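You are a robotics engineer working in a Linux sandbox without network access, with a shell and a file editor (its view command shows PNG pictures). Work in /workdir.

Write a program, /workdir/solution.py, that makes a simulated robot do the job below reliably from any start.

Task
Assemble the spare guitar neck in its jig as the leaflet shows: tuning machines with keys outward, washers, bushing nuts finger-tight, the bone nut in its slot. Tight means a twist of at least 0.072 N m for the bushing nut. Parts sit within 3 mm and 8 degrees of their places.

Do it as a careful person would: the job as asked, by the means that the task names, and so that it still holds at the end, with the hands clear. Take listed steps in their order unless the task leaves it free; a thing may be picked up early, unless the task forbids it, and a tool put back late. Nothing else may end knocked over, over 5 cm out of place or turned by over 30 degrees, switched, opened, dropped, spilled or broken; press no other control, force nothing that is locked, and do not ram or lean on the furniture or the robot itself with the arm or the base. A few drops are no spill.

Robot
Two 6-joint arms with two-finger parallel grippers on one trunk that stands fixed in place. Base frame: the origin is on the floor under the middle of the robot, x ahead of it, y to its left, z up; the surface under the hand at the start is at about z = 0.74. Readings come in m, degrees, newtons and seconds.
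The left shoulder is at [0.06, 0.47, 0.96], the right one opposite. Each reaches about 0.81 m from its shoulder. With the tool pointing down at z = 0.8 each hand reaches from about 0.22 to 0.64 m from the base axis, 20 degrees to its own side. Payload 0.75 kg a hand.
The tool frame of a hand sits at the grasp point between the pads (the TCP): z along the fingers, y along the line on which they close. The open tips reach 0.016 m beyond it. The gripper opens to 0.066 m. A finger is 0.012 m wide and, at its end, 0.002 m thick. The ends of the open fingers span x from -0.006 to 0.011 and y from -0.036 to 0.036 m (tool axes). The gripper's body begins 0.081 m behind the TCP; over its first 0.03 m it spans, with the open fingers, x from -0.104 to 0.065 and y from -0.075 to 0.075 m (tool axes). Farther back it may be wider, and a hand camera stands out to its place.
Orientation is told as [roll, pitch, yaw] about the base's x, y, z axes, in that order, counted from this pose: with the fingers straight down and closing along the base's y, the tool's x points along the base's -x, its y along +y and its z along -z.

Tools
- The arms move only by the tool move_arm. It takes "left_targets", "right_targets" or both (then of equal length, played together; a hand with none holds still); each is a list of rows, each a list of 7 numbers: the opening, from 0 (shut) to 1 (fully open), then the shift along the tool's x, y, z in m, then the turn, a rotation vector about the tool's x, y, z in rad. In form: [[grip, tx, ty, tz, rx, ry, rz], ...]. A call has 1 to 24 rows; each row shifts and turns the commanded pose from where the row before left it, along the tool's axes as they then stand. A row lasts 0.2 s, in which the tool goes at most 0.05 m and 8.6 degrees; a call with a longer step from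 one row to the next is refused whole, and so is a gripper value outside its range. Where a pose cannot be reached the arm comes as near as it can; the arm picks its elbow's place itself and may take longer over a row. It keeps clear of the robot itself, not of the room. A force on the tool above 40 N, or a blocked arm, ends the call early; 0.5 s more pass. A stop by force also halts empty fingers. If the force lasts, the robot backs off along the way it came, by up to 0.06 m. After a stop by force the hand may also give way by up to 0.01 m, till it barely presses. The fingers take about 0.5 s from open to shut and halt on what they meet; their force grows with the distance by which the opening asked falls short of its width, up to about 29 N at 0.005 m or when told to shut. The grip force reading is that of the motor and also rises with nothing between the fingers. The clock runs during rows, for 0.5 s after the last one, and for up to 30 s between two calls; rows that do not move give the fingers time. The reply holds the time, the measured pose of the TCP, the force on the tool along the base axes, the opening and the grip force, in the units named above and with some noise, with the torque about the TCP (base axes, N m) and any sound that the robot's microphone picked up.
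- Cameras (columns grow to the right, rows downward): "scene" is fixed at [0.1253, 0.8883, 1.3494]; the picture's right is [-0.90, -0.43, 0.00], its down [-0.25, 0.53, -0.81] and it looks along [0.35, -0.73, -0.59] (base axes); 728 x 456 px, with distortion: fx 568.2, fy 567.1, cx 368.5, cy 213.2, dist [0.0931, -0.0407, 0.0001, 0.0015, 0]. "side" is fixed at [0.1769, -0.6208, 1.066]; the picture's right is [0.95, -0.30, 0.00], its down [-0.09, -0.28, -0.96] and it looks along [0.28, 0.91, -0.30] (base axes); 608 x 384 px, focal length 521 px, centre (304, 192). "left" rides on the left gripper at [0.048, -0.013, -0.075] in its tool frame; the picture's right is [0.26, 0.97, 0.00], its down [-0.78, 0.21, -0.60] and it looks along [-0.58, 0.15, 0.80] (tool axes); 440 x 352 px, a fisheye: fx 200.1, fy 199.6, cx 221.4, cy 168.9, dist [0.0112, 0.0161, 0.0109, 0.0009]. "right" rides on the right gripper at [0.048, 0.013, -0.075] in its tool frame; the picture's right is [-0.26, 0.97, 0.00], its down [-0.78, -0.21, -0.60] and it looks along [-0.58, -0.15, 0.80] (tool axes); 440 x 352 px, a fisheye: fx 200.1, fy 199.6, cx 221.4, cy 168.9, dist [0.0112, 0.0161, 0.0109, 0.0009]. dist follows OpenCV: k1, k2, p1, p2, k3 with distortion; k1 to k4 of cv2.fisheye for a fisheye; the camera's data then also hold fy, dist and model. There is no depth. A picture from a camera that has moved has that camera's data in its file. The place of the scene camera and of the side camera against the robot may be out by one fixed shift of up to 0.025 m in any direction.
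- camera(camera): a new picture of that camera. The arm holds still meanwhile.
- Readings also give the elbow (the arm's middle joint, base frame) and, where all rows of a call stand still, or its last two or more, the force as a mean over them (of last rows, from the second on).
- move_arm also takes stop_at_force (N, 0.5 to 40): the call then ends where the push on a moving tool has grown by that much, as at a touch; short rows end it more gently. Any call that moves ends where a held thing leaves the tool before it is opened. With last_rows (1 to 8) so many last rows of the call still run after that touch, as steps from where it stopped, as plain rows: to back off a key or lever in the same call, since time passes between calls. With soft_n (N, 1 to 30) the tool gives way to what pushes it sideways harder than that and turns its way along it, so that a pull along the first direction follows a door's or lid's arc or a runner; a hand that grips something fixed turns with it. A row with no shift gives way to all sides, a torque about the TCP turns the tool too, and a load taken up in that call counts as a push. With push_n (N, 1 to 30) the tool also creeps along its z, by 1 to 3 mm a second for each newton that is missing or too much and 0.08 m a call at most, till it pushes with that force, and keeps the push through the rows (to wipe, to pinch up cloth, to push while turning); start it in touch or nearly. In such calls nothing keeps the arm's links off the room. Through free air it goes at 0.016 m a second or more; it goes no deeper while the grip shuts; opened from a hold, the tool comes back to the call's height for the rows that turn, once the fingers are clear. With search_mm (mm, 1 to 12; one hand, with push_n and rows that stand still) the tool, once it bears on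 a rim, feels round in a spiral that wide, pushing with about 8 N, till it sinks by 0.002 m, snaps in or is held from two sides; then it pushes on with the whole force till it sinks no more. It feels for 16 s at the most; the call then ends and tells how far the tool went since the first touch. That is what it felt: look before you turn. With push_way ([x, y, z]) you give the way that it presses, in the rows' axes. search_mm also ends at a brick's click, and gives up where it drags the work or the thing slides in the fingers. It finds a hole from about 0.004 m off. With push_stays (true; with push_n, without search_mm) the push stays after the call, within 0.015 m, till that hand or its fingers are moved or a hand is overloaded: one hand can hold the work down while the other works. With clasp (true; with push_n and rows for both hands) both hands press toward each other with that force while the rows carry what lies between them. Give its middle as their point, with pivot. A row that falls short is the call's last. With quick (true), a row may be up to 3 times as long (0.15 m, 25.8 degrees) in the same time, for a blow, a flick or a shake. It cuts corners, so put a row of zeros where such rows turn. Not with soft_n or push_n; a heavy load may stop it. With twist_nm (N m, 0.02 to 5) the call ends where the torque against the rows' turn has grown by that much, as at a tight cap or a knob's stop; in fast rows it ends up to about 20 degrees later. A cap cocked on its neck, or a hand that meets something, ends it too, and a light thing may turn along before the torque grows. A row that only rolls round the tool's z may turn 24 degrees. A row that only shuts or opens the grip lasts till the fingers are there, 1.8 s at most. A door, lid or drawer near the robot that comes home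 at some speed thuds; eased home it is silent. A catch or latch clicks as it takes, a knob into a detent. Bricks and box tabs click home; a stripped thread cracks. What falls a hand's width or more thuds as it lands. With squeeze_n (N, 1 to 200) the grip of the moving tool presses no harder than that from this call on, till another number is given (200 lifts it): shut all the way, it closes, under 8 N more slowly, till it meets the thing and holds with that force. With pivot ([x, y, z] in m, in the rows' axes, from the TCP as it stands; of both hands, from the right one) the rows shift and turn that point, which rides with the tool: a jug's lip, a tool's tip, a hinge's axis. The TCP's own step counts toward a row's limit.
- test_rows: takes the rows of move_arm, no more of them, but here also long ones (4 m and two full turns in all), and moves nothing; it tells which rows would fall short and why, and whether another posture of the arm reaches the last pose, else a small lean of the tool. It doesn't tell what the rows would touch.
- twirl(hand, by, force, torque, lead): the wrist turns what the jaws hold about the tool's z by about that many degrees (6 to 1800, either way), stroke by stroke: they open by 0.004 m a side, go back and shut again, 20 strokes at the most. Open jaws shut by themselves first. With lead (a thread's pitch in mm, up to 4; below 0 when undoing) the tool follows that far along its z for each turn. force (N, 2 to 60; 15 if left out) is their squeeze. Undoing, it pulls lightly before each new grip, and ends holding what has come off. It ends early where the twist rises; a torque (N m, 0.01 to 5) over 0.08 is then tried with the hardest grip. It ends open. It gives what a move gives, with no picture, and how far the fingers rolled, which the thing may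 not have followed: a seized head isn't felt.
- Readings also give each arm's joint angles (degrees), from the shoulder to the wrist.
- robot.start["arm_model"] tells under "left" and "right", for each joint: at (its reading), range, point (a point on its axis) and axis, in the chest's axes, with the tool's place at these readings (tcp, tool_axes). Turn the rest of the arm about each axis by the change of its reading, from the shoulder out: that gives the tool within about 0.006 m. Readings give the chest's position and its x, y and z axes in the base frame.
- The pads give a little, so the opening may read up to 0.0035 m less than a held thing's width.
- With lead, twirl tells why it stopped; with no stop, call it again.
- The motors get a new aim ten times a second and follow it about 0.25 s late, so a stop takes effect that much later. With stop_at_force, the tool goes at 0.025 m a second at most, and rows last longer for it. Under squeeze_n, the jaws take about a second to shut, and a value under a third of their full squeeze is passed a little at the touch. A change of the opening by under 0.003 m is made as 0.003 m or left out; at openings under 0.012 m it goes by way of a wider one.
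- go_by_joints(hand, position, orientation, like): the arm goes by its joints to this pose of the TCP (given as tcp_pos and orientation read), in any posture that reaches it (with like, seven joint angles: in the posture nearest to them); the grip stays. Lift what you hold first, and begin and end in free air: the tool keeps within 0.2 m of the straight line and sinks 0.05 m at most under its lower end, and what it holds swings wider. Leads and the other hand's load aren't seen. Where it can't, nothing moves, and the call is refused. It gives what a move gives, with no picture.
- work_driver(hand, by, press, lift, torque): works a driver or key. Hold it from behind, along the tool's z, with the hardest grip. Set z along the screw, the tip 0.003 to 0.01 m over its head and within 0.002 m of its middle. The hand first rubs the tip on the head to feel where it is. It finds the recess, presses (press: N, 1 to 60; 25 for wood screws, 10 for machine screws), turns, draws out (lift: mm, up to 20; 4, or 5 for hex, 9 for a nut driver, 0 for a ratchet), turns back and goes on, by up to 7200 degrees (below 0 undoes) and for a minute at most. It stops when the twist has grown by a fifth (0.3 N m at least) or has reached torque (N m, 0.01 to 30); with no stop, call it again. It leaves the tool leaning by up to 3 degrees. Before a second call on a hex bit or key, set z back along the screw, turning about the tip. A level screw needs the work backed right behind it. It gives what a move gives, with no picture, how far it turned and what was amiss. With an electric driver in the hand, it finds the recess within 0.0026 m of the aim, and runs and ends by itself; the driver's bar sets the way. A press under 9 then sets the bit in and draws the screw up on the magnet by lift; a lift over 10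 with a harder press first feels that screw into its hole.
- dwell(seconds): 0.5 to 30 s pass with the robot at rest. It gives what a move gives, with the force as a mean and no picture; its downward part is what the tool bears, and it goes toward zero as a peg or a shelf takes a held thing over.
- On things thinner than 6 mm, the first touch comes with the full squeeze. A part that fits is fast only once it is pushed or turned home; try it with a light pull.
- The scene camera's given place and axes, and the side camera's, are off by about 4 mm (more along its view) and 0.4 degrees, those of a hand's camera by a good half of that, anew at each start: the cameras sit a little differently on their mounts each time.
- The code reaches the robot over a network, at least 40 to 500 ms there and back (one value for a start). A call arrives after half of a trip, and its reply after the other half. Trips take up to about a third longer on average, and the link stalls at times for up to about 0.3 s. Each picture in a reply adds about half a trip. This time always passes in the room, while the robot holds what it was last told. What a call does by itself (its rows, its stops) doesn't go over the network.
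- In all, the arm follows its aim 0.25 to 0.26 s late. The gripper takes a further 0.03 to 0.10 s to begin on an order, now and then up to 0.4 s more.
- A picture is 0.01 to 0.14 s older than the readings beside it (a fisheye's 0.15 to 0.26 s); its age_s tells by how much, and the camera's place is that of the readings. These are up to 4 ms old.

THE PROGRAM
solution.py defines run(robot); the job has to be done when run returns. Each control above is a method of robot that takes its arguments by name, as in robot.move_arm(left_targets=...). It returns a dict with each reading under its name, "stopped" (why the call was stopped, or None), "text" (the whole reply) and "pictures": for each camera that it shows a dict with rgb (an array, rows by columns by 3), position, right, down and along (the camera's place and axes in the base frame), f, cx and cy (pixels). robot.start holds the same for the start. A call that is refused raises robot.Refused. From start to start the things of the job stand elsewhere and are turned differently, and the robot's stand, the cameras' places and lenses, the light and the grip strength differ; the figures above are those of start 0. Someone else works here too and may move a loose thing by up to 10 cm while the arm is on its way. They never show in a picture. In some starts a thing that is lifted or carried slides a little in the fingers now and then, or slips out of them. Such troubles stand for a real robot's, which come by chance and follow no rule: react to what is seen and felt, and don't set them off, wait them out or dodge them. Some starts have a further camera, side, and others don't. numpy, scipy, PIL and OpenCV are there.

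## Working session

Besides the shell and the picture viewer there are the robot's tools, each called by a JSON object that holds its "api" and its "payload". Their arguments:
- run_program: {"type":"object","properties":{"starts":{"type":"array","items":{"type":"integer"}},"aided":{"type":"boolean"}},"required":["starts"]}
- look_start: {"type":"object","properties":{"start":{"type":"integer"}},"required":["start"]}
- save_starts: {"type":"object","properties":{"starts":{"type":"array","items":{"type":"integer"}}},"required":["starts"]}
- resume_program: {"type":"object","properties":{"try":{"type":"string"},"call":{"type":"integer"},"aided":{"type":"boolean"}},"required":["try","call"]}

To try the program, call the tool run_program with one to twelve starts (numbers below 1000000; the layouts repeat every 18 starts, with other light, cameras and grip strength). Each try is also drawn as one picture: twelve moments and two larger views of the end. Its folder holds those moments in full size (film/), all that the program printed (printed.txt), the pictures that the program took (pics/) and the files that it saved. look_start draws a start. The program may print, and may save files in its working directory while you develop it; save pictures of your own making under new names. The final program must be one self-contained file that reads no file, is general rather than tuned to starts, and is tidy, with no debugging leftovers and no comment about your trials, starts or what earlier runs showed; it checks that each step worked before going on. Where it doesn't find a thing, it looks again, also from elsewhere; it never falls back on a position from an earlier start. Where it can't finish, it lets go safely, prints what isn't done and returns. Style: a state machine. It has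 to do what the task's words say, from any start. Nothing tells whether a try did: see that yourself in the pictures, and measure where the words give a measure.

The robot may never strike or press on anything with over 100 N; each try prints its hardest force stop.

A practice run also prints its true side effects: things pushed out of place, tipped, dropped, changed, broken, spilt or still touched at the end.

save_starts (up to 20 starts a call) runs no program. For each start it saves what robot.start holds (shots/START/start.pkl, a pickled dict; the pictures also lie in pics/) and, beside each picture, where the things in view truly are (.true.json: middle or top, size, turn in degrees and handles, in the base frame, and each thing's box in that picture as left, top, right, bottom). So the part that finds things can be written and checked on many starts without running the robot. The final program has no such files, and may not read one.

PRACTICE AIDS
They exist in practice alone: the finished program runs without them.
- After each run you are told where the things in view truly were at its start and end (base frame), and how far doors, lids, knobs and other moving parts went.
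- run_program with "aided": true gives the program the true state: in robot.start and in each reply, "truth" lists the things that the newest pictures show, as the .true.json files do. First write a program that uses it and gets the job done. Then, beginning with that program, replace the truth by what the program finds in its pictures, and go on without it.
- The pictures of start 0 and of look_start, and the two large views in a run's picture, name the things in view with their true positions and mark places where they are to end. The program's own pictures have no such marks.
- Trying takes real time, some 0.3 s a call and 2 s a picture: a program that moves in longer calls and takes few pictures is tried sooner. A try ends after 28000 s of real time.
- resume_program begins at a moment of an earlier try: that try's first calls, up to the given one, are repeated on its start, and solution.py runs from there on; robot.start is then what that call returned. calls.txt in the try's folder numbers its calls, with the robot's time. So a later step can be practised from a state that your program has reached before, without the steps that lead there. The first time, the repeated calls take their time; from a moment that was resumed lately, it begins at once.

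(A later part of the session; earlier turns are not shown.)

```bash
cd /workdir; cat src/h_neck.py src/i_fasten.py src/j_bone.py
```

```text
# ---------------------------------------------------------------- the neck

NECK_MASS, NECK_BALANCE, HEEL = 0.45, 262.0, np.array([0.0, 535.0, 0.0])
COLLAR_HEIGHT, CARRYING_HEIGHT = 4.2, 73.0


def sight_neck(bench, spread):
    """Correct the neck's pose from the left hand's picture and the right one's from two sides.

    If the neck is in the left hand, that also tells how it lies there.
    """
    arm, neck = bench.left, bench.neck
    if arm.load is neck and not arm.holds():
        raise Trouble('the fingers have lost the neck')
    expected = arm.load_pose if arm.load is neck else neck.pose
    sides = [bench.right.gazing(np.array([5.0, 5.0, 50.0]), 195, yaw, 42) for yaw in (0, 75)]
    for widening in (1, 3):
        neck.pose = expected
        bench.calibration.loosen(neck, widening * np.array(spread))
        fits = [bench.look(arm).fits.get(neck, (0, 1))]
        for pose in sorted(sides, key=lambda pose: norm(pose[:3, 3] - bench.right.pose[:3, 3])):
            if norm(pose[:3, 3] - bench.right.pose[:3, 3]) > 10:
                bench.right.travel(pose, FULL_OPENING)
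            fits.append(bench.look(bench.right).fits.get(neck, (0, 1)))
        debug('neck', step_between(NECK_SEATED, neck.pose)[:3], np.degrees(step_between(NECK_SEATED, neck.pose)[3:]), np.ravel(fits))
        if sum(fitting > max(15, 0.4 * due) for fitting, due in fits) > 1:
            arm.held = inverse(arm.pose) @ neck.pose
            return
    neck.pose = expected
    if arm.load is not neck:
        bench.located.remove(neck)
    raise Trouble('the neck is not where it should be')


def neck_heights(neck):
    """How far the last pair of holes and the heel lie above their places."""
    return carry(neck.pose, [(0, 40, 0), HEEL])[:, 2] - NECK_SEATED[2, 3]


def on_posts(neck):
    return norm(neck.pose[:2, 3]) < 4 and abs(heading(neck.pose)) < 2 and neck_heights(neck)[0] < 18


def resting_pose(bench):
    return shift(z=REST_TOP) @ bench.rest.pose


def grasp_neck(bench):
    """Take the neck where it balances, with the right hand's camera over the pockets."""
    arm, neck = bench.left, bench.neck
    for spare, lean in itertools.product((6, 3, 0), range(12, 43, 2)):
        grasp = grip_at((0, NECK_BALANCE, 1 + tip_rise(lean)), -90, lean)
        if all(arm.reaches(shift(spare, -spare) @ pose @ grasp) for pose in (neck.pose, NECK_SEATED, resting_pose(bench))):
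            break
    else:
        raise Trouble('the neck is out of reach')
    bench.take(arm).travel(shift(z=45) @ neck.pose @ grasp, FULL_OPENING)
    sight_neck(bench, (3, 3, 1, 0.3, 0.3, 0.5))
    arm.land(neck.pose @ grasp, 1.5)
    arm.set_opening(0)
    if not 38 < arm.opening < 50:
        raise Trouble('the fingers have missed the neck')
    arm.load, arm.held, arm.width = neck, inverse(arm.pose) @ neck.pose, arm.opening
    arm.bear(NECK_MASS)


def move_neck(bench, pose, pace, spread):
    bench.left.slide(pose @ inverse(bench.left.held), pace=pace)
    sight_neck(bench, spread)


def neck_aim(height, pitch):
    return shift(z=height) @ NECK_SEATED @ turn(X, pitch)


def thread_neck(bench):
    """Bring the neck over the jig and lower it, headstock first, till the posts stand through their holes."""
    neck, start = bench.neck, bench.neck.pose
    for pose in (shift(z=12) @ start, shift(z=CARRYING_HEIGHT - start[2, 3]) @ start):
        move_neck(bench, pose, 12, (2, 2, 2, 1.5, 1.5, 0.5))
    for attempt in range(8):
        move_neck(bench, neck_aim(44, 1.5), 12, (2, 2, 2, 1.5, 1.5, 0.5))
        move_neck(bench, neck_aim(36, 1.5), 4, (1, 1, 1, 0.3, 0.3, 0.3))
        if norm(neck.pose[:2, 3]) < 1.6 + 0.1 * attempt:
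            move_neck(bench, neck_aim(20, 1.5), 4, (1, 1, 3, 0.6, 0.3, 0.3))
            if neck_heights(neck)[0] < 28:
                move_neck(bench, neck_aim(9, 1.5), 4, (1, 1, 3, 0.6, 0.3, 0.3))
                if on_posts(neck):
                    return
    raise Trouble('the headstock does not go over the posts')


def jiggle(arm, goal, beat):
    """Go to a pose while the first and the last joint, which leave the height alone, sweep the headstock about."""
    first, last = arm.aimed, arm.calibration.joints(arm.side, goal)
    steps = np.arange(1, 24)
    path = first + (last - first) * np.minimum(steps / 12, 1)[:, None]
    path[:-1, 0] += np.radians(0.16) * np.sin(2 * np.pi * (steps[:-1] + beat) / 17)
    path[:-1, 5] += np.radians(0.46) * np.sin(2 * np.pi * (steps[:-1] + beat) / 6)
    arm.follow(list(path), free=False)


def seat_neck(bench):
    """With the heel in the air and the headstock resting lightly, work the holes over the machines' collars."""
    arm, neck = bench.left, bench.neck
    for attempt in range(5):
        nose = neck.pose[2, 3] - NECK_SEATED[2, 3] - 6
        jiggle(arm, neck_aim(nose, np.degrees((7 - nose) / NECK_BALANCE)) @ inverse(arm.held), 23 * attempt)
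        sight_neck(bench, (1, 1, 3, 1, 0.3, 0.3))
        if neck_heights(neck)[0] < COLLAR_HEIGHT - 1.5:
            return


def lay_neck(bench):
    """Let go of the neck: in the jig if the posts stand through it, else back on its rest."""
    arm, neck = bench.left, bench.neck
    if not arm.holds():
        bench.located.remove(neck)
    elif on_posts(neck):
        arm.work([neck_aim(-2, 0.7) @ inverse(arm.held), neck_aim(-3, 0.2) @ inverse(arm.held)], pace=2)
    else:
        for pose in (arm.load_pose, resting_pose(bench)):
            arm.slide(shift(z=max(CARRYING_HEIGHT + 4 - pose[2, 3], 0)) @ pose @ inverse(arm.held), pace=12)
        arm.work([shift(z=-3) @ resting_pose(bench) @ inverse(arm.held)], pace=4)
    neck.pose, arm.load = arm.load_pose, None
    arm.bear(0.0)
    arm.work([arm.pose])
    arm.set_opening(FULL_OPENING)
    arm.slide(shift(z=45) @ arm.pose)


def fit_neck(bench):
    """Seat the neck on the machines. One that lies neither there nor on its rest is only put back on the rest."""
    neck = bench.neck
    rests = norm(step_between(neck.pose, resting_pose(bench)) * [1, 1, 1, 300, 100, 300]) < 20
    if rests:
        check_machines(bench)
    grasp_neck(bench)
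    if rests:
        thread_neck(bench)
    if on_posts(neck):
        seat_neck(bench)
    lay_neck(bench)
    sight_neck(bench, (1, 1, 3, 0.6, 0.5, 0.3))
    look_over(bench, [np.array([x, y, 40.0]) for x, y in ((20, 400), (-60, 450), (30, 530), (-50, 130))], distance=170)
    debug('neck heights', neck_heights(neck))
    if not on_posts(neck) or neck_heights(neck).max() > 2.2:
        raise Trouble('the neck is not down in the jig')
    bench.neck_seated = True


# ---------------------------------------------------------------- washers and bushing nuts

POST_HEIGHT = 17.5
THREAD_START, NUT_HOME = -0.8, Washer.THICKNESS - Nut.STEM
FIRST_RESISTANCE = 0.09
AIMS = [(-0.8, 0.6), (-0.8, 1.3), (-1.6, 0.8), (-0.6, 0), (0.3, 0.8), (-1.8, -0.4), (-0.6, -1), (-0.6, 2.2), (-2.6, 1.4),
        (1.2, 1.6), (0.8, -0.8), (-2.8, 0), (1.8, 0.4), (-0.8, -2)]
STROKE = np.linspace(30, -30, 9)


def leans_at_post(bench, arm, post):
    """The least and the most that a tool can lean while it puts something on a post."""
    leans = [lean for lean in range(0, 46, 2) if all(
        arm.reaches(bench.on_headstock(post, height, arm.bearing(post)) @ shift(6) @ corner_grip(0, 1, lean))
        for height in (0, POST_HEIGHT + 18))]
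    return (min(leans), max(leans)) if leans else (180, 180)


def post_rating(bench, posts, most_tilt):
    """Rates a grasp of a ring by how far the ring would have to tilt, and the tool to lean, at a post."""
    leans = {(arm, post): leans_at_post(bench, arm, post) for arm in bench.arms for post in posts}

    def rate(post, arm, grasp):
        lean = np.clip(lean_of(grasp), *leans[arm, post])
        return 6 - 6 * ((lean - lean_of(grasp)) / most_tilt) ** 2 - (lean / 20) ** 2

    return rate


def over_post(bench, arm, post):
    """Bring a held ring down till a post's top stands in it, aiming round about if it lands on that top."""
    top = bench.on_headstock(post, POST_HEIGHT, arm.bearing(post))
    least, most = leans_at_post(bench, arm, post)

    def tool(x, y, z):
        lean = np.clip(lean_of(inverse(arm.held)), least - 2 * isinstance(arm.load, Nut), most + 4)
        return top @ shift(x, y, z) @ pointing(0, lean) @ shift(*-arm.held[:3, 3])

    convey(bench, arm, arm.standoff(tool(0, 0, -6), point=arm.held[:3, 3]))
    for x, y in AIMS:
        check_hand(bench, arm)
        entered = tool(x, y, -6)
        if arm.stretch(entered) > LONGEST_REACH + 4:
            break
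        arm.approach(entered, arm.held[:3, 3])
        hover = inverse(top) @ arm.load_pose
        arm.glide(entered, free=False)
        debug('over', (x, y), hover[:3, 3], (inverse(top) @ arm.load_pose)[:3, 3])
        if (inverse(top) @ arm.load_pose)[2, 3] < -3.5:
            return
        arm.glide(arm.standoff(entered, point=arm.held[:3, 3]))
    raise Trouble(f'a {arm.load.NAME} does not go over its post')


def check_washer(bench, pictures, washer, post):
    """Look whether a washer lies round its post."""
    washer.pose = bench.on_headstock(post)
    if sight(pictures, washer, (1, 1, 0.5, 0, 0, 0)) and norm((washer.pose - bench.on_headstock(post))[:3, 3]) < 3:
        washer.post, washer.done = post, True
    return washer.done


def fit_washer(bench, posts):
    """Put a washer on one of the posts."""
    arm, post = fetch(bench, Washer, posts, post_rating(bench, posts, 32))
    washer = arm.load
    over_post(bench, arm, post)
    lowest = np.r_[carry(arm.load_pose, washer.corners), carry(arm.pose, TIP_CORNERS)][:, 2].min()
    arm.sink(shift(*bench.on_headstock(post)[:3, 3] - [*arm.load_pose[:2, 3], lowest]) @ arm.pose)
    release(bench, arm)
    if not (check_washer(bench, [bench.look(arm)], washer, post)
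            or check_washer(bench, look_over(bench, [bench.on_headstock(post)[:3, 3]], distance=150), washer, post)):
        bench.lose(washer)
        raise Trouble('a washer has missed its post')


def start_nut(bench, posts):
    """Set a nut on one of the posts and start its thread."""
    arm, post = fetch(bench, Nut, posts, post_rating(bench, posts, 1))
    over_post(bench, arm, post)
    foot = upright(*arm.load_pose[:2, 3], bench.on_headstock(post)[2, 3], heading(arm.load_pose))
    nut = arm.load
    nut.pose, nut.post = bench.on_headstock(post, THREAD_START, heading(foot)), post

    def tool(height, yaw=0.0):
        return foot @ upright(0, 0, height, yaw) @ inverse(arm.held)

    arm.sink(tool(-3))
    debug('sunk', (inverse(foot) @ arm.load_pose)[:3, 3])
    swing = [yaw for yaw in STROKE if arm.reaches(shift(z=3) @ tool(0, yaw))]
    for attempt in range(4):
        arm.work([tool(-5 - 2 * attempt, yaw) for yaw in [yaw for yaw in swing[::-1] if yaw > 0 or attempt] + swing[1:]], pace=40)
        debug('swing', len(swing), round((inverse(foot) @ arm.load_pose)[2, 3], 1))
        if (inverse(foot) @ arm.load_pose)[2, 3] < THREAD_START + 1.2:
            break
    arm.stay()
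    nut.pose = bench.on_headstock(post, THREAD_START, heading(arm.load_pose))
    release(bench, arm)


def nut_height(bench, arm, nut):
    """Look how far above the headstock the end of a nut's stem stands."""
    post = nut.post
    expected = bench.on_headstock(post, (THREAD_START + NUT_HOME) / 2, heading(nut.pose))
    nut.pose, score = fit_outline([bench.look(arm)], Nut.ON_POST, expected, (0.3, 0.3, 2, 0, 0, 20))
    height = (inverse(bench.on_headstock(post)) @ nut.pose)[2, 3]
    debug('height', height, round(wrap(heading(nut.pose) - heading(arm.pose), 60)), round(100 * score))
    return height


def twist_nut(arm, poses, flats, stepwise):
    """Grip a nut and turn it along the poses, stepwise once it resists.

    Returns the poses passed and whether the nut has forced the shut fingers apart. That takes their whole strength,
    about 0.1 N m, and so tells that it is tight.
    """
    done = 0
    if stepwise:
        arm.set_opening(0)
    else:
        try:
            arm.work(poses[1:], 0, pace=40, lead=1, twist_nm=FIRST_RESISTANCE)
            return poses, False
        except Stopped:
            done = np.argmin([abs(wrap(heading(arm.pose) - heading(pose))) for pose in poses])
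    while done + 1 < len(poses):
        done += 1
        arm.work([poses[done]], pace=40)
        if flats + 0.4 < arm.opening < flats + 2:
            return poses[:done + 1], True
    return poses, False


def tighten_nut(bench, nut):
    """Run a nut down by sixths of a turn, with the leaning hand swinging about its axis, till it is tight."""
    def stroke(arm, lean):
        return [bench.on_headstock(nut.post, Washer.THICKNESS + 1.2, arm.bearing(nut.post) + yaw) @ corner_grip(0, 1.2, lean)
                for yaw in STROKE]

    leans = {arm: arm.least_lean(lambda lean: [shift(z=14) @ pose for pose in stroke(arm, lean)]) for arm in bench.arms}
    arm = min(bench.arms, key=leans.get)
    poses = stroke(arm, leans[arm])
    bench.take(arm).travel(arm.standoff(shift(z=1.5) @ poses[0]), nut.OPENING + 4)
    heights = [nut_height(bench, arm, nut)]
    debug('tighten', nut.post, arm.side, leans[arm])
    arm.land(shift(z=1.5) @ poses[0], 2.0)
    arm.set_opening(0)
    if arm.opening < nut.GRIP[0] - 1:
        nut.post = None
        bench.lose(nut)
        raise Trouble('a bushing nut has missed its post')
    bias, widths, forced = np.zeros(3), [nut.WIDTH], 0
    for count in range(1, 73):
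        passed, tight = twist_nut(arm, [shift(*-bias) @ pose for pose in poses], np.median(widths),
                                  forced or heights[-1] < NUT_HOME + 0.3 and count > 34)
        forced = forced + 1 if tight else 0
        widths.append(arm.opening)
        arm.work(passed[::-1], nut.OPENING, pace=40, lead=1)
        miss = carry(arm.pose, TIP) - carry(poses[0], TIP)
        bias = np.clip(bias + 0.4 * miss, -3, 3)
        debug('stroke', count, widths[-1], len(passed), forced, miss)
        if count % 6 == 0 or forced == 2:
            arm.anchor(arm.command)
            heights.append(nut_height(bench, arm, nut))
            if forced == 2 or len(heights) > 3 and heights[-1] > max(heights[-4] - 0.7, NUT_HOME + 2):
                break
    arm.slide(shift(z=30) @ arm.pose)
    if forced < 2 or heights[-1] > NUT_HOME + 2:
        raise Trouble('a bushing nut does not run down its thread')
    nut.done = True


# ---------------------------------------------------------------- the bone nut

LIP = LIP_TOP - SLOT_FLOOR


def slot_pose(bench):
    return bench.neck.pose @ shift(0, np.mean(SLOT), SLOT_FLOOR)


def seat_bone(bench, arm):
    """Set the bone nut on the slot's lip, slide it against the fretboard's end and work it down there."""
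    def tool(x, y, z, yaw=0.0):
        return slot_pose(bench) @ upright(x, y, z, yaw) @ inverse(arm.held)

    def offset():
        return (inverse(slot_pose(bench)) @ arm.load_pose)[:3, 3]

    back = -3.5
    convey(bench, arm, arm.standoff(tool(0, back, LIP)))
    for attempt in range(5):
        check_hand(bench, arm)
        arm.land(tool(0, back, LIP), 1.0, press=1.5)
        debug('bone landed', offset())
        if offset()[2] > LIP + 1.4:
            back -= 1.2
        else:
            arm.work([tool(0, 4 + attempt, LIP - 2)], pace=1.5)
            debug('bone pushed', offset())
            wiggle = [tool(-1.5, 3, -3, yaw * (1 + attempt / 2)) for yaw in (0, 1.2, -1.2, 0.8, -0.8, 0)]
            arm.work(wiggle + [tool(-1.5, 0, -5)], pace=3)
            debug('bone down', offset())
            if offset()[2] < LIP - 1.5 and abs(offset()[1]) < 3.2:
                break
        arm.slide(arm.standoff(tool(0, back, LIP)))
    else:
        raise Trouble('the bone nut does not go into its slot')
    aim = np.array([-1.5, offset()[1], -1.0])
    for _ in range(8):
        if abs(offset()[0]) < 0.8:
            break
        aim[0] -= 0.7 * np.clip(offset()[0], -1.5, 1.5)
        arm.work([tool(*aim)], pace=1.0)
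        debug('bone centred', offset())
    arm.stay()
    arm.load.pose = slot_pose(bench) @ shift(offset()[0])
    release(bench, arm)


def fit_bone(bench):
    model = Bone(np.eye(4))
    arm, _ = fetch(bench, Bone, [None], lambda _, arm, grasp: bench.merit(
        arm, model, grasp, [slot_pose(bench) @ shift(0, y, z) for y, z in ((-5, LIP), (5, 0))]))
    bone = arm.load
    seat_bone(bench, arm)
    pictures = [bench.look(arm)] + look_over(bench, [slot_pose(bench)[:3, 3]], 50, 130)
    if not sight(pictures, bone, (1, 1, 1, 3, 1, 1)):
        bench.lose(bone)
        raise Trouble('the bone nut has missed its slot')
    off = inverse(slot_pose(bench)) @ bone.pose
    debug('bone', off[:3, 3], tilt_of(off), heading(off))
    if norm(off[:3, 3]) > 2.2 or tilt_of(off) > 7:
        raise Trouble('the bone nut is not down in its slot')
    bone.done = True
```

```bash
cd /workdir; cat src/d_arm.py
```

```text
# ---------------------------------------------------------------- moving an arm

SAFE_HEIGHT, APPROACH = 80.0, 15.0
SHORTEST_REACH, LONGEST_REACH = 140.0, 597.0
GAZE = np.array([-0.2, 0.0, 0.98])
ROW_SHIFT, ROW_TURN = 42.0, np.radians(7.8)


class Friction:
    """How far each joint comes to rest from its command, by its load and the way it last went; learnt as it goes."""

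    def __init__(self):
        self.terms = np.radians([(0, 0, -0.28, 0), (0, 0.14, -0.28, -0.058), (0, 0.14, -0.3, -0.058),
                                 (0, 0.7, -0.2, 0), (0, 0.7, -0.22, 0), (0, 0.7, -0.35, 0)])
        spreads = np.radians([(0.1, 0, 0.1, 0)] + [(0.2, 0.02, 0.15, 0.015)] * 2 + [(0.1, 0.3, 0.1, 0.1)] * 3)
        self.covariance = np.array([np.diag(spread ** 2) for spread in spreads])

    @staticmethod
    def _features(torques, ways):
        return np.c_[np.ones(6), torques, ways, ways * np.abs(torques)]

    def lag(self, torques, ways):
        return (self.terms * self._features(torques, ways)).sum(1)

    def learn(self, torques, ways, lag, moved):
        surprise = np.clip(lag - self.lag(torques, ways), -0.006, 0.006)
        for joint, features in enumerate(self._features(torques, ways)):
            if moved[joint]:
                covariance = self.covariance[joint] + np.diag(np.radians([0.02, 0, 0.01, 0]) ** 2)
                gain = covariance @ features / (features @ covariance @ features + np.radians(0.08) ** 2)
                self.terms[joint] += gain * surprise[joint]
                self.covariance[joint] = covariance - np.outer(gain, features @ covariance)


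class Arm:
    """One arm, moved by the true pose of its tool in the world.

    While it has a load, held is that load's pose in the hand and width what the fingers read when they took it.
    """

    SLACK = np.radians([0.02, 0.02, 0.04, 0.12, 0.1, 0.2])
    RAMP = np.radians([0.3, 0.3, 0.5, 0.6, 0.6, 1.0])

    def __init__(self, robot, side, calibration):
        self.robot, self.side, self.calibration = robot, side, calibration
        self.friction, self.ways = Friction(), np.zeros(6)
        self.command, self.grip = read_pose(robot.start, side), 1.0
        self.load, self.held, self.width, self.calls = None, np.eye(4), 0.0, 0
        self._note(robot.start)

    def _note(self, reply):
        self.reply = reply
        self.aimed = self.joints = backward(self.side, read_pose(reply, self.side))
        self.opening = 1000 * reply[self.side + '_gripper_width']

    @property
    def pose(self):
        return self.calibration.tool(self.side, self.joints)

    @property
    def load_pose(self):
        return self.pose @ self.held

    def holds(self):
        return self.load is not None and abs(self.opening - self.width) < 2.5

    def reaches(self, pose):
        if self.stretch(pose) > LONGEST_REACH:
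            return False
        corners = carry(self.calibration.to_base(self.side) @ pose, HAND_CORNERS) - shoulder(self.side)
        in_stand = (corners @ (1, 0, 0.6) < 43) & (corners[:, 2] < -92)
        if in_stand.any() or norm(corners[:, :2]).min() < SHORTEST_REACH:
            return False
        joints = self.calibration.joints(self.side, pose, exact=False)
        return bool((joints > JOINT_RANGE[:, 0]).all() and (joints < JOINT_RANGE[:, 1]).all())

    def stretch(self, pose):
        """Distance from the shoulder to the wrist."""
        return norm(pose[:3, 3] - HAND_LENGTH * pose[:3, 2] - self.calibration.shoulder(self.side))

    def bearing(self, point):
        """Direction from the shoulder to a point, seen from above."""
        way = np.asarray(point)[:2] - self.calibration.shoulder(self.side)[:2]
        return np.degrees(np.arctan2(way[1], way[0]))

    def least_lean(self, poses_for):
        """The smallest lean of the tool with which it reaches all the poses that poses_for gives for that lean."""
        return next((lean for lean in range(0, 46, 2) if all(map(self.reaches, poses_for(lean)))), np.inf)

    def within_reach(self, pose):
        """The pose, drawn toward the shoulder as far as the arm's length asks."""
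        excess = max(self.stretch(pose) - LONGEST_REACH, 0.0)
        way = pose[:3, 3] - HAND_LENGTH * pose[:3, 2] - self.calibration.shoulder(self.side)
        return shift(*-1.05 * excess * way[:2] / norm(way[:2])) @ pose

    def rows_to(self, commands, opening=None):
        """Rows that take the command through these joint angles, split where a step is too long."""
        self.grip = self.grip if opening is None else opening / FULL_OPENING
        rows = []
        for joints in commands:
            start, goal = backward(self.side, self.command), forward(self.side, joints)
            step = step_between(self.command, goal)
            count = int(max(norm(step[:3]) / ROW_SHIFT, norm(step[3:]) / ROW_TURN)) + 1
            for index in range(1, count + 1):
                pose = goal if index == count else forward(self.side, start + (joints - start) * index / count)
                step = step_between(np.eye(4), inverse(self.command) @ pose)
                rows.append([self.grip, *map(float, step[:3] / 1000), *map(float, step[3:])])
                self.command = pose
        return rows

    def still(self, count):
        return [[self.grip, 0.0, 0.0, 0.0, 0.0, 0.0, 0.0]] * count

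    def send(self, rows, **options):
        for first in range(0, len(rows), 24):
            self.calls += 1
            self._note(self.robot.move_arm(**{self.side + '_targets': rows[first:first + 24]}, **options))
            if self.reply['stopped']:
                reason = self.reply['stopped']
                self.stay()
                raise Stopped(reason)

    def stay(self):
        """Command the arm to remain where it is, without pressing on anything."""
        self.ways = np.zeros(6)
        lag = self.friction.lag(self.calibration.torques(self.side, self.joints), self.ways)
        try:
            self.anchor(forward(self.side, self.joints - lag))
        except self.robot.Refused:
            self.command = read_pose(self.reply, self.side)

    def anchor(self, command):
        """Give the robot the command in absolute terms, so that both sides agree on it."""
        angles = Rotation.from_matrix(command[:3, :3] @ DOWN[:3, :3].T).as_euler('xyz', degrees=True)
        self._note(self.robot.go_by_joints(hand=self.side, position=[float(value) for value in command[:3, 3] / 1000],
                                           orientation=[float(angle) for angle in angles],
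                                           like=self.reply[self.side + '_joint angles']))
        self.command, self.calls = command, 0

    def commands_for(self, path, onward=False):
        """Commands under which the joints, with their sag and friction, read as on this path.

        On an onward move, joints that keep their direction also keep the lag that they have.
        """
        held, commands = self.aimed, []
        rest = held - backward(self.side, self.command) - self.friction.lag(self.calibration.torques(self.side, held), self.ways)
        for joints in path:
            change = joints - held
            steady = (change * self.ways > 0) & (onward | (rest == 0))
            moving = steady | (np.abs(change) > self.SLACK)
            self.ways = np.where(moving, np.sign(change), self.ways)
            held, rest = np.where(moving, joints, held), np.where(moving & ~steady, 0.0, rest)
            commands.append(held - self.friction.lag(self.calibration.torques(self.side, held), self.ways) - rest)
        return commands

    def follow(self, path, opening=None, free=True, pause=1, lead=0, **options):
        """Take the joints along a path, lead rows after the fingers. A move through free air teaches the friction."""
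        before, rows = self.joints, self.rows_to(self.commands_for(path), opening)
        self.send(self.still(lead) + rows + self.still(pause), **options)
        if free:
            self._learn(before)
        else:
            self.aimed = path[-1]

    def _learn(self, before):
        self.friction.learn(self.calibration.torques(self.side, self.joints), self.ways,
                            self.joints - backward(self.side, self.command),
                            (self.joints - before) * self.ways > 3 * self.SLACK)

    def line(self, start, end, pace=30.0):
        """Joint angles along a straight line between two poses, pace mm apart at the most."""
        step = step_between(start, end)
        count = int(max(norm(step[:3]) / pace, norm(step[3:]) / np.radians(pace / 4.5))) + 1
        return [self.calibration.joints(self.side, self.within_reach(nudge(start, step * index / count)))
                for index in range(1, count + 1)]

    def eased(self, path):
        """The path with a slow end, which makes the joints come to rest alike each time."""
        change = path[-1] - (path[-2] if len(path) > 1 else self.aimed)
        ramp = np.clip(change, -self.RAMP, self.RAMP)
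        return path[:-1] + [path[-1] - ramp * share for share in (1, 2 / 3, 1 / 3, 0)]

    def slide(self, pose, opening=None, pace=30.0):
        self.follow(self.eased(self.line(self.calibration.tool(self.side, self.aimed), pose, pace)), opening)

    def work(self, poses, opening=None, pace=4.0, **options):
        """Aim the tool along poses while it touches something; the soft joints press by what it falls short."""
        starts = [self.calibration.tool(self.side, self.aimed)] + poses[:-1]
        path = [joints for start, end in zip(starts, poses) for joints in self.line(start, end, pace)]
        self.follow(path, opening, False, **options)

    def sink(self, pose, pace=2.0):
        """Go on slowly, straight down from a landing."""
        path = self.line(shift(z=(self.pose - pose)[2, 3]) @ pose, pose, pace)
        self.send(self.rows_to(self.commands_for(path, onward=True)) + self.still(1))

    def standoff(self, pose, height=APPROACH, point=TIP):
        """A pose above this one, turned about a point of the tool so that every joint has to move on the way down.

        Joints that have just moved some way come to rest most alike.
        """
        centre = carry(pose, point)
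        axis = carry(turn(Z, self.bearing(centre)), (1, -1, 1))
        return shift(*centre + height * Z) @ turn(axis, 0.2 * height) @ shift(*-centre) @ pose

    def glide(self, pose, free=True):
        """A short move, which the robot makes in one smooth sweep."""
        before, commands = self.joints, self.commands_for([self.calibration.joints(self.side, pose)])
        try:
            self.anchor(forward(self.side, commands[0]))
            self.send(self.still(1))
        except self.robot.Refused:
            self.send(self.rows_to(commands) + self.still(1))
        if free:
            self._learn(before)

    def approach(self, pose, point=TIP):
        """Come to rest just above a pose, with every joint already on its way there."""
        if self.stretch(pose) > LONGEST_REACH + 6:
            raise Trouble(f'the {self.side} arm does not reach that far')
        first = self.standoff(pose, APPROACH, point)
        if norm(step_between(self.pose, first) * [1, 1, 1, 200, 200, 200]) > 5:
            self.glide(first)
        self.glide(self.standoff(pose, APPROACH / 2, point))

    def land(self, pose, tolerance=0.7, press=0.0, tries=4):
        """Come down on a pose from above, anew till the readings put the fingertips within tolerance.

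        With press, the tool aims that much deeper, so as to be sure to touch what lies there.
        """
        aim = shift(z=-press) @ pose
        for attempt in range(tries):
            self.approach(aim)
            self.glide(aim, free=False)
            miss = carry(self.pose, TIP) - carry(pose, TIP)
            if norm([miss[0], miss[1], 0.5 * (miss[2] - np.clip(miss[2], -press, 0))]) < tolerance * (1 + attempt / 4):
                break
            aim = shift(*-0.4 * np.clip(miss, -2, 2) * [1, 1, not press and miss[2] < 2]) @ aim
        return miss

    def bulk(self, pose):
        """Points on the outside of the hand and its load."""
        points = hand_points(self.side, round(self.opening))[0]
        return carry(pose, points if self.load is None else np.r_[points, carry(self.held, self.load.corners)])

    def aloft(self, pose):
        """The pose, raised till the hand and its load pass over everything on the table."""
        return self.within_reach(shift(z=max(SAFE_HEIGHT - self.bulk(pose)[:, 2].min(), 0.0)) @ pose)

    def sweep(self, start, end, pace):
        """Poses through which the tool passes when each joint turns evenly from one pose to another."""
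        first, last = (self.calibration.joints(self.side, pose) for pose in (start, end))
        count = int(max(norm(end[:3, 3] - start[:3, 3]) / pace, np.abs(last - first).max() / np.radians(pace / 5))) + 1
        return [self.calibration.tool(self.side, joints) for joints in np.linspace(first, last, count + 1)]

    def pass_through(self, poses, heights, goal, opening, pace):
        """Go straight up or down to the first height, over these poses at their heights, and straight on to a goal."""
        if self.calls > 12 and abs(heights[0] - self.pose[2, 3]) < 1:
            self.anchor(self.command)
        poses = [self.within_reach(shift(z=height - pose[2, 3]) @ pose) for pose, height in zip(poses, heights)]
        path = self.line(self.pose, poses[0], pace) if abs(heights[0] - self.pose[2, 3]) > 1 else []
        path += [self.calibration.joints(self.side, pose) for pose in poses[1:]]
        if abs(heights[-1] - goal[2, 3]) > 1:
            path += self.line(poses[-1], goal, 0.6 * pace)
        self.follow(self.eased(path), opening)

    def travel(self, goal, opening=None, pace=36.0):
        """Go up, across at a safe height and down to a pose."""
        start, end = self.aloft(self.pose), self.aloft(goal)
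        poses = self.sweep(start, end, pace)
        heights = np.maximum([self.aloft(pose)[2, 3] for pose in poses], np.linspace(start[2, 3], end[2, 3], len(poses)))
        self.pass_through(poses, heights, goal, opening, pace)

    def bear(self, mass):
        """From now on the hand carries this mass in kg."""
        self.calibration.loads[self.side] = mass
        self.ways = np.zeros(6)

    def gazing(self, point, distance, yaw, lean):
        """The pose of a leaning tool from which its camera sees a point between the fingers."""
        tool = pointing(yaw, lean)
        return shift(*point - carry(tool, self.calibration.mount(self.side)[:3, 3] + distance * GAZE)) @ tool

    def vantage(self, point, distance, yaw):
        """A pose from which the camera sees a point as steeply and as near that yaw as it can."""
        turned = wrap(self.bearing(point) - yaw)
        for _, share, lean in sorted((abs(lean + 8) + 0.4 * abs(share * turned), share, lean)
                                     for share in (0, 0.5, 1) for lean in range(-24, 49, 4)):
            pose = self.gazing(point, distance, yaw + share * turned, lean)
            if self.reaches(pose) and self.aloft(pose)[2, 3] < pose[2, 3] + 15:
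                return self.aloft(pose)
        return None

    def watch(self, point, distance, yaw, opening=FULL_OPENING):
        """Take the camera to see a point; tells whether it could."""
        pose = self.vantage(np.asarray(point, float), distance, yaw)
        if pose is not None:
            self.travel(pose, opening)
        return pose is not None

    def set_opening(self, opening, **options):
        self.grip = opening / FULL_OPENING
        self.send(self.still(3), **options)

    def picture(self):
        picture = Picture(self.robot.camera(camera=self.side)['pictures'][self.side])
        picture.side, picture.joints, picture.opening = self.side, self.joints, self.opening
        picture.pose = self.calibration.camera(self.side, self.joints)
        hide_fingers(picture, self.pose, self.opening)
        return picture
```

```bash
cd /workdir; cat src/c_hand.py; cat dev/data.py dev/cands.py; ls exp dev tries 2>/dev/null | head -150
```

```text
# ---------------------------------------------------------------- the arms' and hands' build

SIDES, TABLE_HEIGHT = {'left': -1, 'right': 1}, 740.0
UPPER_ARM, FOREARM, HAND_LENGTH = np.array([60.0, 0.0, 300.0]), 300.0, 199.5
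JOINT_RANGE = np.radians([(-170, 170), (-100, 68), (20, 155), (-80, 80), (17, 118), (-164, 164)])
FULL_OPENING = 66.0
TIP_Z, TIP_X = 15.8, (-1.5, 8.3)
TIP, TIP_CORNERS = np.array([np.mean(TIP_X), 0.0, TIP_Z]), [(x, 0.0, TIP_Z) for x in TIP_X]
HAND_CORNERS = np.array([(-104, 0, -81), (65, 0, -81), (0, -75, -81), (0, 75, -81), (0, 0, 0)], float)
DOWN = pointing(0, 0)


def shoulder(side):
    return np.array([60.0, -470.0 * SIDES[side], 960.0])


def links(side, joints):
    """Poses of the six links in the base frame, each with its origin on its joint's axis."""
    angles = np.degrees(joints)
    frames = [shift(*shoulder(side)) @ turn(Z, angles[0])]
    for offset, axis, angle in zip((0 * Z, UPPER_ARM, FOREARM * Z, 0 * Z, 0 * Z), (Y, Y, Z, Y, Z), angles[1:]):
        frames.append(frames[-1] @ shift(*offset) @ turn(axis, angle))
    return frames


def forward(side, joints):
    return links(side, joints)[-1] @ shift(z=HAND_LENGTH)


def backward(side, pose):
    """Joint angles for a tool pose in the base frame, with the arm stretched out where it is too far."""
    wrist = pose[:3, 3] - HAND_LENGTH * pose[:3, 2] - shoulder(side)
    upper, crook = norm(UPPER_ARM), np.arctan2(UPPER_ARM[0], UPPER_ARM[2])
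    bend = np.arccos(np.clip((wrist @ wrist - upper ** 2 - FOREARM ** 2) / (2 * upper * FOREARM), -1, 1))
    swing = np.arctan2(wrist[1], wrist[0])
    lift = np.arctan2(norm(wrist[:2]), wrist[2]) - np.arctan2(FOREARM * np.sin(bend), upper + FOREARM * np.cos(bend))
    rest = (turn(Z, np.degrees(swing)) @ turn(Y, np.degrees(lift + bend)))[:3, :3].T @ pose[:3, :3]
    return np.array([swing, lift - crook, bend + crook, np.arctan2(rest[1, 2], rest[0, 2]),
                     np.arccos(np.clip(rest[2, 2], -1, 1)), np.arctan2(rest[2, 1], -rest[2, 0])])


def weight_torques(side, joints, load):
    """What the arm's own weight and a load in kg put on each joint, in N m."""
    frames = links(side, joints)
    masses = [(1, 0.8, 0.65 * UPPER_ARM), (2, 0.75, 0.55 * FOREARM * Z), (5, 0.9, np.array([-10.0, 0, 80])),
              (5, load, HAND_LENGTH * Z)]
    torques = np.zeros(6)
    for link, mass, centre in masses:
        place = carry(frames[link], centre)
        for joint in range(1, link + 1):
            lever, axis = place - frames[joint][:3, 3], frames[joint][:3, 2 if joint in (3, 5) else 1]
            torques[joint] += 9.81e-3 * mass * (lever[0] * axis[1] - lever[1] * axis[0])
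    return torques


def finger_point(sign, opening, depth, front, outer):
    """A point on one of a finger's four long edges, depth behind its tip, in tool axes."""
    depth = np.asarray(depth, float)
    x = TIP_X[1] + 0.197 * depth if front else TIP_X[0] - 0.36 * depth
    y = opening / 2 + (2 + 0.44 * depth if outer else 0.1 * depth)
    return np.stack([x, sign * y, TIP_Z - depth], -1)


def finger_outline(opening):
    """Points along the fingers' outline as the hand's own camera sees it, and directions that keep the finger on the right."""
    points, ways = [], []
    share = np.linspace(0.12, 0.88, 12)[:, None]
    for sign in (-1, 1):
        for start, end in ((finger_point(sign, opening, 0, True, False), finger_point(sign, opening, 0, False, False)),
                           finger_point(sign, opening, (0, 45), False, False),
                           finger_point(sign, opening, (22, 0), True, True)):
            points.append(start + (end - start) * share)
            ways.append(np.tile(sign * (start - end) / norm(end - start), (len(share), 1)))
    return np.concatenate(points), np.concatenate(ways)


def hide_fingers(picture, tool, opening):
    """Mark the part of a hand's picture that its own fingers cover."""
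    covered = np.zeros(picture.clear.shape, np.uint8)
    for sign in (-1, 1):
        wedge = np.concatenate([finger_point(sign, opening, np.linspace(0, 100, 12), front, outer)
                                for front in (True, False) for outer in (True, False)])
        knuckle = [(x, sign * (opening / 2 + y), z) for x, z in ((20, -32), (24, -40), (24, -90)) for y in (4, 18, 30)]
        for points in (wedge[wedge[:, 2] > -35], wedge[wedge[:, 2] < -25], knuckle):
            pixels = np.rint(picture.project(carry(tool, points))).astype(np.int32)
            cv2.fillConvexPoly(covered, cv2.convexHull(pixels), 1)
    picture.clear &= cv2.dilate(covered, np.ones((5, 5))) == 0


@functools.lru_cache(64)
def hand_points(side, opening):
    """Points on the outside of the hand, in tool axes, and the room that each needs."""
    depths = np.r_[0:16:2, 16:100:5]
    points = [finger_point(sign, opening, depths, front, outer) * share
              + finger_point(sign, opening, depths, not front, outer) * (1 - share)
              for sign in (-1, 1) for outer in (True, False) for front, share in ((True, 1), (True, 0.5), (False, 1))]
    lens = 13 * SIDES[side]
    for x, y, z in (((20, 30), (-opening / 2 - 32, opening / 2 + 32), (-60, -30)), ((-25, 25), (-75, 75), (-125, -81)),
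                    ((-104, -55), (-24, 24), (-125, -81)), ((33, 65), (lens - 17, lens + 17), (-105, -70))):
        ticks = [np.linspace(low, high, int((high - low) / 9) + 2) for low, high in (x, y, z)]
        box = np.stack(np.meshgrid(*ticks), -1).reshape(-1, 3)
        points.append(box[((box == box.min(0)) | (box == box.max(0))).any(1)])
    points = np.concatenate(points)
    return points, np.clip((TIP_Z - points[:, 2]) / 12, 0, 6)


# ---------------------------------------------------------------- where the hands truly are

class Calibration:
    """Kalman filter for the errors of both arms and for the poses of the things that are tracked.

    Each arm has offsets and sag at its joints, a shifted base, a shifted camera and a small local error, which
    fades as the arm goes away from where it last took a picture.
    """

    OFFSET, SAG, BASE, MOUNT, LOCAL = (slice(6 * index, 6 * index + 6) for index in range(5))
    SPREAD = np.r_[np.radians([0.4, 0.7, 0.7, 1.2, 2.5, 3.5]), np.radians([1e-3, 0.05, 0.1, 0.5, 0.5, 0.5]),
                   6, 3, 3, np.radians([0.3, 0.3, 0.3]), 2.5, 2.5, 2.5, np.radians([0.25, 0.25, 0.25]),
                   0.35, 0.35, 0.35, np.radians([0.09, 0.09, 0.09])]

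    def __init__(self, start, bodies):
        self.bodies, self.base = bodies, shift(z=-TABLE_HEIGHT)
        self.errors = {side: np.zeros(30) for side in SIDES}
        self.rows = {'left': slice(0, 30), 'right': slice(30, 60)}
        self.last_look = {side: np.zeros(6) for side in SIDES}
        self.loads = {side: 0.0 for side in SIDES}
        self.mounts = {side: inverse(read_pose(start, side)) @ Picture(start['pictures'][side]).pose for side in SIDES}
        self.covariance = np.diag(np.r_[self.SPREAD, self.SPREAD, np.zeros(6 * len(bodies))] ** 2)

    def set_origin(self, origin):
        """Make a pose that is roughly known in the base frame the origin of the world."""
        self.base = inverse(origin)
        for axis, spread in ((0, 30), (1, 30), (2, 5), (5, np.radians(5))):
            common = np.zeros(len(self.covariance))
            for side in SIDES:
                step = spread * np.eye(6)[axis]
                common[self.rows[side]][self.BASE] = step + np.r_[np.cross(step[3:], self._root(side)[:3, 3]), 0, 0, 0]
            self.covariance += np.outer(common, common)

    def loosen(self, body, spread):
        """Forget what was learnt of a body's pose; it is now known to this spread in mm and degrees."""
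        rows = 60 + 6 * self.bodies.index(body) + np.arange(6)
        self.covariance[rows], self.covariance[:, rows] = 0, 0
        self.covariance[rows, rows] = np.r_[spread[:3], np.radians(spread[3:])] ** 2

    def shoulder(self, side):
        return self._root(side)[:3, 3] + self.errors[side][self.BASE][:3]

    def _root(self, side):
        return self.base @ shift(*shoulder(side))

    def _stand(self, side, errors):
        return nudge(self._root(side), errors[self.BASE]) @ shift(*-shoulder(side))

    def to_base(self, side):
        return inverse(self._stand(side, self.errors[side]))

    def torques(self, side, joints):
        return weight_torques(side, joints, self.loads[side])

    def _fading(self, side, joints):
        return np.exp(-norm(joints - self.last_look[side]) / 0.6)

    def tool(self, side, joints, errors=None, torques=None):
        """True pose of the tool when the joints read thus."""
        errors = self.errors[side] if errors is None else errors
        torques = self.torques(side, joints) if torques is None else torques
        true_joints = joints + errors[self.OFFSET] + errors[self.SAG] * torques
        return nudge(self._stand(side, errors) @ forward(side, true_joints),
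                     errors[self.LOCAL] * self._fading(side, joints))

    def joints(self, side, pose, exact=True):
        """What the joints read when the tool truly has this pose."""
        errors, to_base = self.errors[side], self.to_base(side)
        joints = backward(side, to_base @ pose) - errors[self.OFFSET]
        if exact:
            sag = errors[self.SAG] * self.torques(side, joints)
            local = errors[self.LOCAL] * self._fading(side, joints - sag)
            joints = backward(side, to_base @ nudge(pose, -local)) - errors[self.OFFSET] - sag
        return joints

    def mount(self, side, errors=None):
        return nudge(self.mounts[side], (self.errors[side] if errors is None else errors)[self.MOUNT])

    def camera(self, side, joints, errors=None, torques=None):
        return self.tool(side, joints, errors, torques) @ self.mount(side, errors)

    def _camera_jacobian(self, side, joints):
        torques = self.torques(side, joints)
        now = self.camera(side, joints, None, torques)
        jacobian = np.zeros((6, len(self.covariance)))
        for index, step in enumerate(np.diag(1e-3 * self.SPREAD)):
            moved = self.camera(side, joints, self.errors[side] + step, torques)
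            jacobian[:, self.rows[side].start + index] = step_between(now, moved) / step[index]
        return jacobian

    def _correct(self, change):
        for side in SIDES:
            self.errors[side] = self.errors[side] + change[self.rows[side]]

    def _sharpen(self, jacobian, information):
        across = self.covariance @ jacobian.T
        gain = np.linalg.solve(np.eye(len(jacobian)) + information @ jacobian @ across, information)
        self.covariance = self.covariance - across @ gain @ across.T
        self.covariance = (self.covariance + self.covariance.T) / 2

    def _arrive(self, side, joints):
        """Let the local error fade on the way to a new picture."""
        rows = np.arange(len(self.covariance))[self.rows[side]][self.LOCAL]
        fading = 0.97 * self._fading(side, joints)
        self.errors[side][self.LOCAL] *= fading
        self.covariance[rows] *= fading
        self.covariance[:, rows] *= fading
        self.covariance[rows, rows] += (1 - fading ** 2) * self.SPREAD[self.LOCAL] ** 2
        self.last_look[side] = joints

    def absorb_points(self, picture, points, pixels, spread):
        """Learn from points of the world that a hand's picture shows at these pixels."""
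        side, joints = picture.side, picture.joints
        self._arrive(side, joints)
        camera = self._camera_jacobian(side, joints)
        picture.pose = self.camera(side, joints)
        slopes = np.concatenate([picture.gradient(points, axis) for axis in np.eye(2)])
        levers = np.tile(points - picture.eye, (2, 1))
        jacobian = -np.c_[slopes, np.cross(levers, slopes)] @ camera
        self._sharpen(jacobian, np.eye(len(jacobian)) / spread ** 2)
        self._correct(self.covariance @ jacobian.T @ (pixels - picture.project(points)).T.ravel() / spread ** 2)
        picture.pose = self.camera(side, joints)

    def absorb_edges(self, picture, bodies):
        """Learn from the edges of these bodies in a hand's picture. Returns how many fit and were due, by body."""
        side, joints = picture.side, picture.joints
        self._arrive(side, joints)
        identity = np.eye(len(self.covariance))
        jacobian = np.concatenate([self._camera_jacobian(side, joints)]
                                  + [identity[60 + 6 * self.bodies.index(body):][:6] for body in bodies])
        covariance = jacobian @ self.covariance @ jacobian.T + 1e-12 * np.eye(len(jacobian))
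        picture.pose, starts = self.camera(side, joints), [body.pose for body in bodies]
        steps, information, fits = align(picture, bodies, covariance)
        fitting, due = np.sum(fits, 0)
        if fitting < max(25, 0.35 * due):
            for body, start in zip(bodies, starts):
                body.pose = start
            picture.pose = self.camera(side, joints)
            return {}
        gain = self.covariance @ jacobian.T @ np.linalg.inv(covariance)
        self._correct(gain @ steps)
        for _ in range(2):
            self._correct(gain[:, :6] @ step_between(self.camera(side, joints), picture.pose))
        self._sharpen(jacobian, information / 4)
        return dict(zip(bodies, fits))

    def absorb_fingers(self, side, views):
        """Learn how the camera sits against the fingers from pictures of them."""
        mount, prior = self.mount(side), np.diag(self.SPREAD[self.MOUNT] ** -2.0)
        steps = np.zeros(6)
        for reach in (12, 8, 5, 3, 2, 2):
            pose, rows, found = nudge(mount, steps), [], []
            for picture in views:
                points, ways = finger_outline(picture.opening)
                pixels = picture.project(points, pose)
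                along = picture.project(points + 0.1 * ways, pose) - pixels
                normals = along[:, ::-1] * [-1, 1] / norm(along)[:, None]
                across = np.arange(-reach - 1, reach + 1.01, 0.25)
                light = picture.read(pixels[:, None] + across[:, None] * normals[:, None]).mean(2)
                slope = (light[:, :-6] - light[:, 6:]) * (light[:, 6:] < 110)
                best = slope[:, 1:-1].argmax(1) + 1
                sharp = slope.max(1) > 30
                gradient = picture.gradient(points, normals, pose)
                rows.append(-np.c_[gradient, np.cross(points - pose[:3, 3], gradient)][sharp])
                found.append((across[3] + 0.25 * summit(slope, best))[sharp])
            rows, found, change = np.concatenate(rows), np.concatenate(found), np.zeros(6)
            for scale in np.geomspace(reach, reach / 5, 6):
                weights = 1 / (1 + ((found - rows @ change) / scale) ** 2) ** 2 / scale ** 2
                information = rows.T @ (rows * weights[:, None])
                change = np.linalg.solve(information + prior, rows.T @ (weights * found) - prior @ steps)
            steps = steps + change
        if (np.abs(found - rows @ change) < 0.5).sum() < 25 * len(views):
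            return False
        jacobian = np.eye(len(self.covariance))[self.rows[side]][self.MOUNT]
        across = self.covariance @ jacobian.T
        self._correct(across @ np.linalg.solve(jacobian @ across, steps))
        self._sharpen(jacobian, information / (2 * len(views)))
        return True


def read_pose(reply, side):
    pose = shift(*1000 * np.array(reply[side + '_tcp_pos']))
    pose[:3, :3] = Rotation.from_euler('xyz', reply[side + '_orientation'], degrees=True).as_matrix() @ DOWN[:3, :3]
    return pose
from logs import *
import glob,os
RUNS=[os.path.basename(d) for d in sorted(glob.glob('/workdir/runs/048_*')+glob.glob('/workdir/runs/049_*'))]
def truths(log):
    W=true_world(log); out={}
    for e in log:
        for t in e.get('reply',{}).get('truth') or []: out[(t['name'],tuple(t['centre']))]=dict(t,pose=W(t))
    return list(out.values())
def dataset(run):
    log=load(run); b=state(run+'/'+os.path.basename(glob.glob(f'/workdir/runs/{run}/state_*')[0]))
    b.neck_seated=False
    P=[p for p in pics(log) if p.e['opening']>40]
    for p in P: p.joints,p.opening=p.e['joints'],p.e['opening']
    return b,P,truths(log)
from data import *
def fresh(b):
    for name,make in (('jig',make_jig),('board',make_board),('neck',make_neck),('rest',make_rest)):
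        old=getattr(b,name); new=make(); old.__dict__.update(dict(new.__dict__,pose=old.pose))
    return b
def dropset(s):
    run=f'056_start{s}'; log=load(run)
    P=pics(log,'search')+pics(log,'again')
    st=[l.split() for l in open(f'/workdir/runs/{run}/debug.txt') if '== state' in l]
    lo,hi=int(st[1][0]),int(st[2][0]); P=pics(log,None,lo+1,hi)
    b=fresh(state(f'{run}/state_{hi}.pkl').bench); b.parts=[]
    return b,P,truths([log[0]|{'reply':{'truth':[t for t in log[0]['reply']['truth'] if t['name']=='guitar neck']}}]+[e for e in log if lo<e.get('n',0)<=hi])
def cands(b,P):
    out=[]
    for places in cluttered_tiles(b,P,WORK_AREA):
        views=views_of(b,P,places.mean(0)+8*Z)
        if views: out+=[(part,[v.n for v in views]) for kind in KINDS for part in recognise(b,views,kind,places,True) if part.score>.6 and is_new(b,part)]
    return [(p.NAME,p.pose,p.score,v) for p,v in out]
if __name__=='__main__':
    for s in sys.argv[1:]:
        b,P,T=dropset(int(s)); c=cands(b,P); pickle.dump(c,open(f'/workdir/tmp/c_{s}.pkl','wb')); print(s,len(P),len(c),flush=True)
dev:
ba.py
base0.py
base1.py
cam0.py
cands.py
data.py
ed.py
kfit.py
kin0.py
logs.py
mock.py
mont.py
plot.py
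pp.py
py
slips.py
sol.py
trk0.py

exp:
b1.py
common.py
drop.py
e1.py
e1b.py
e2.py
hooks.py
l1.py
m1.py
m2.py
m3.py
n1.py
n2.py
n3.py
n4.py
n5.py
nk.py
notight.py
res.py
s1.py
slip1.py
t1.py
u1.py
u2.py
u3.py
u4.py
u5.py
u6.py
u7.py
u8.py
u9.py
v1.py
w1.py
w2.py
w3.py
which.py
wk.py
```

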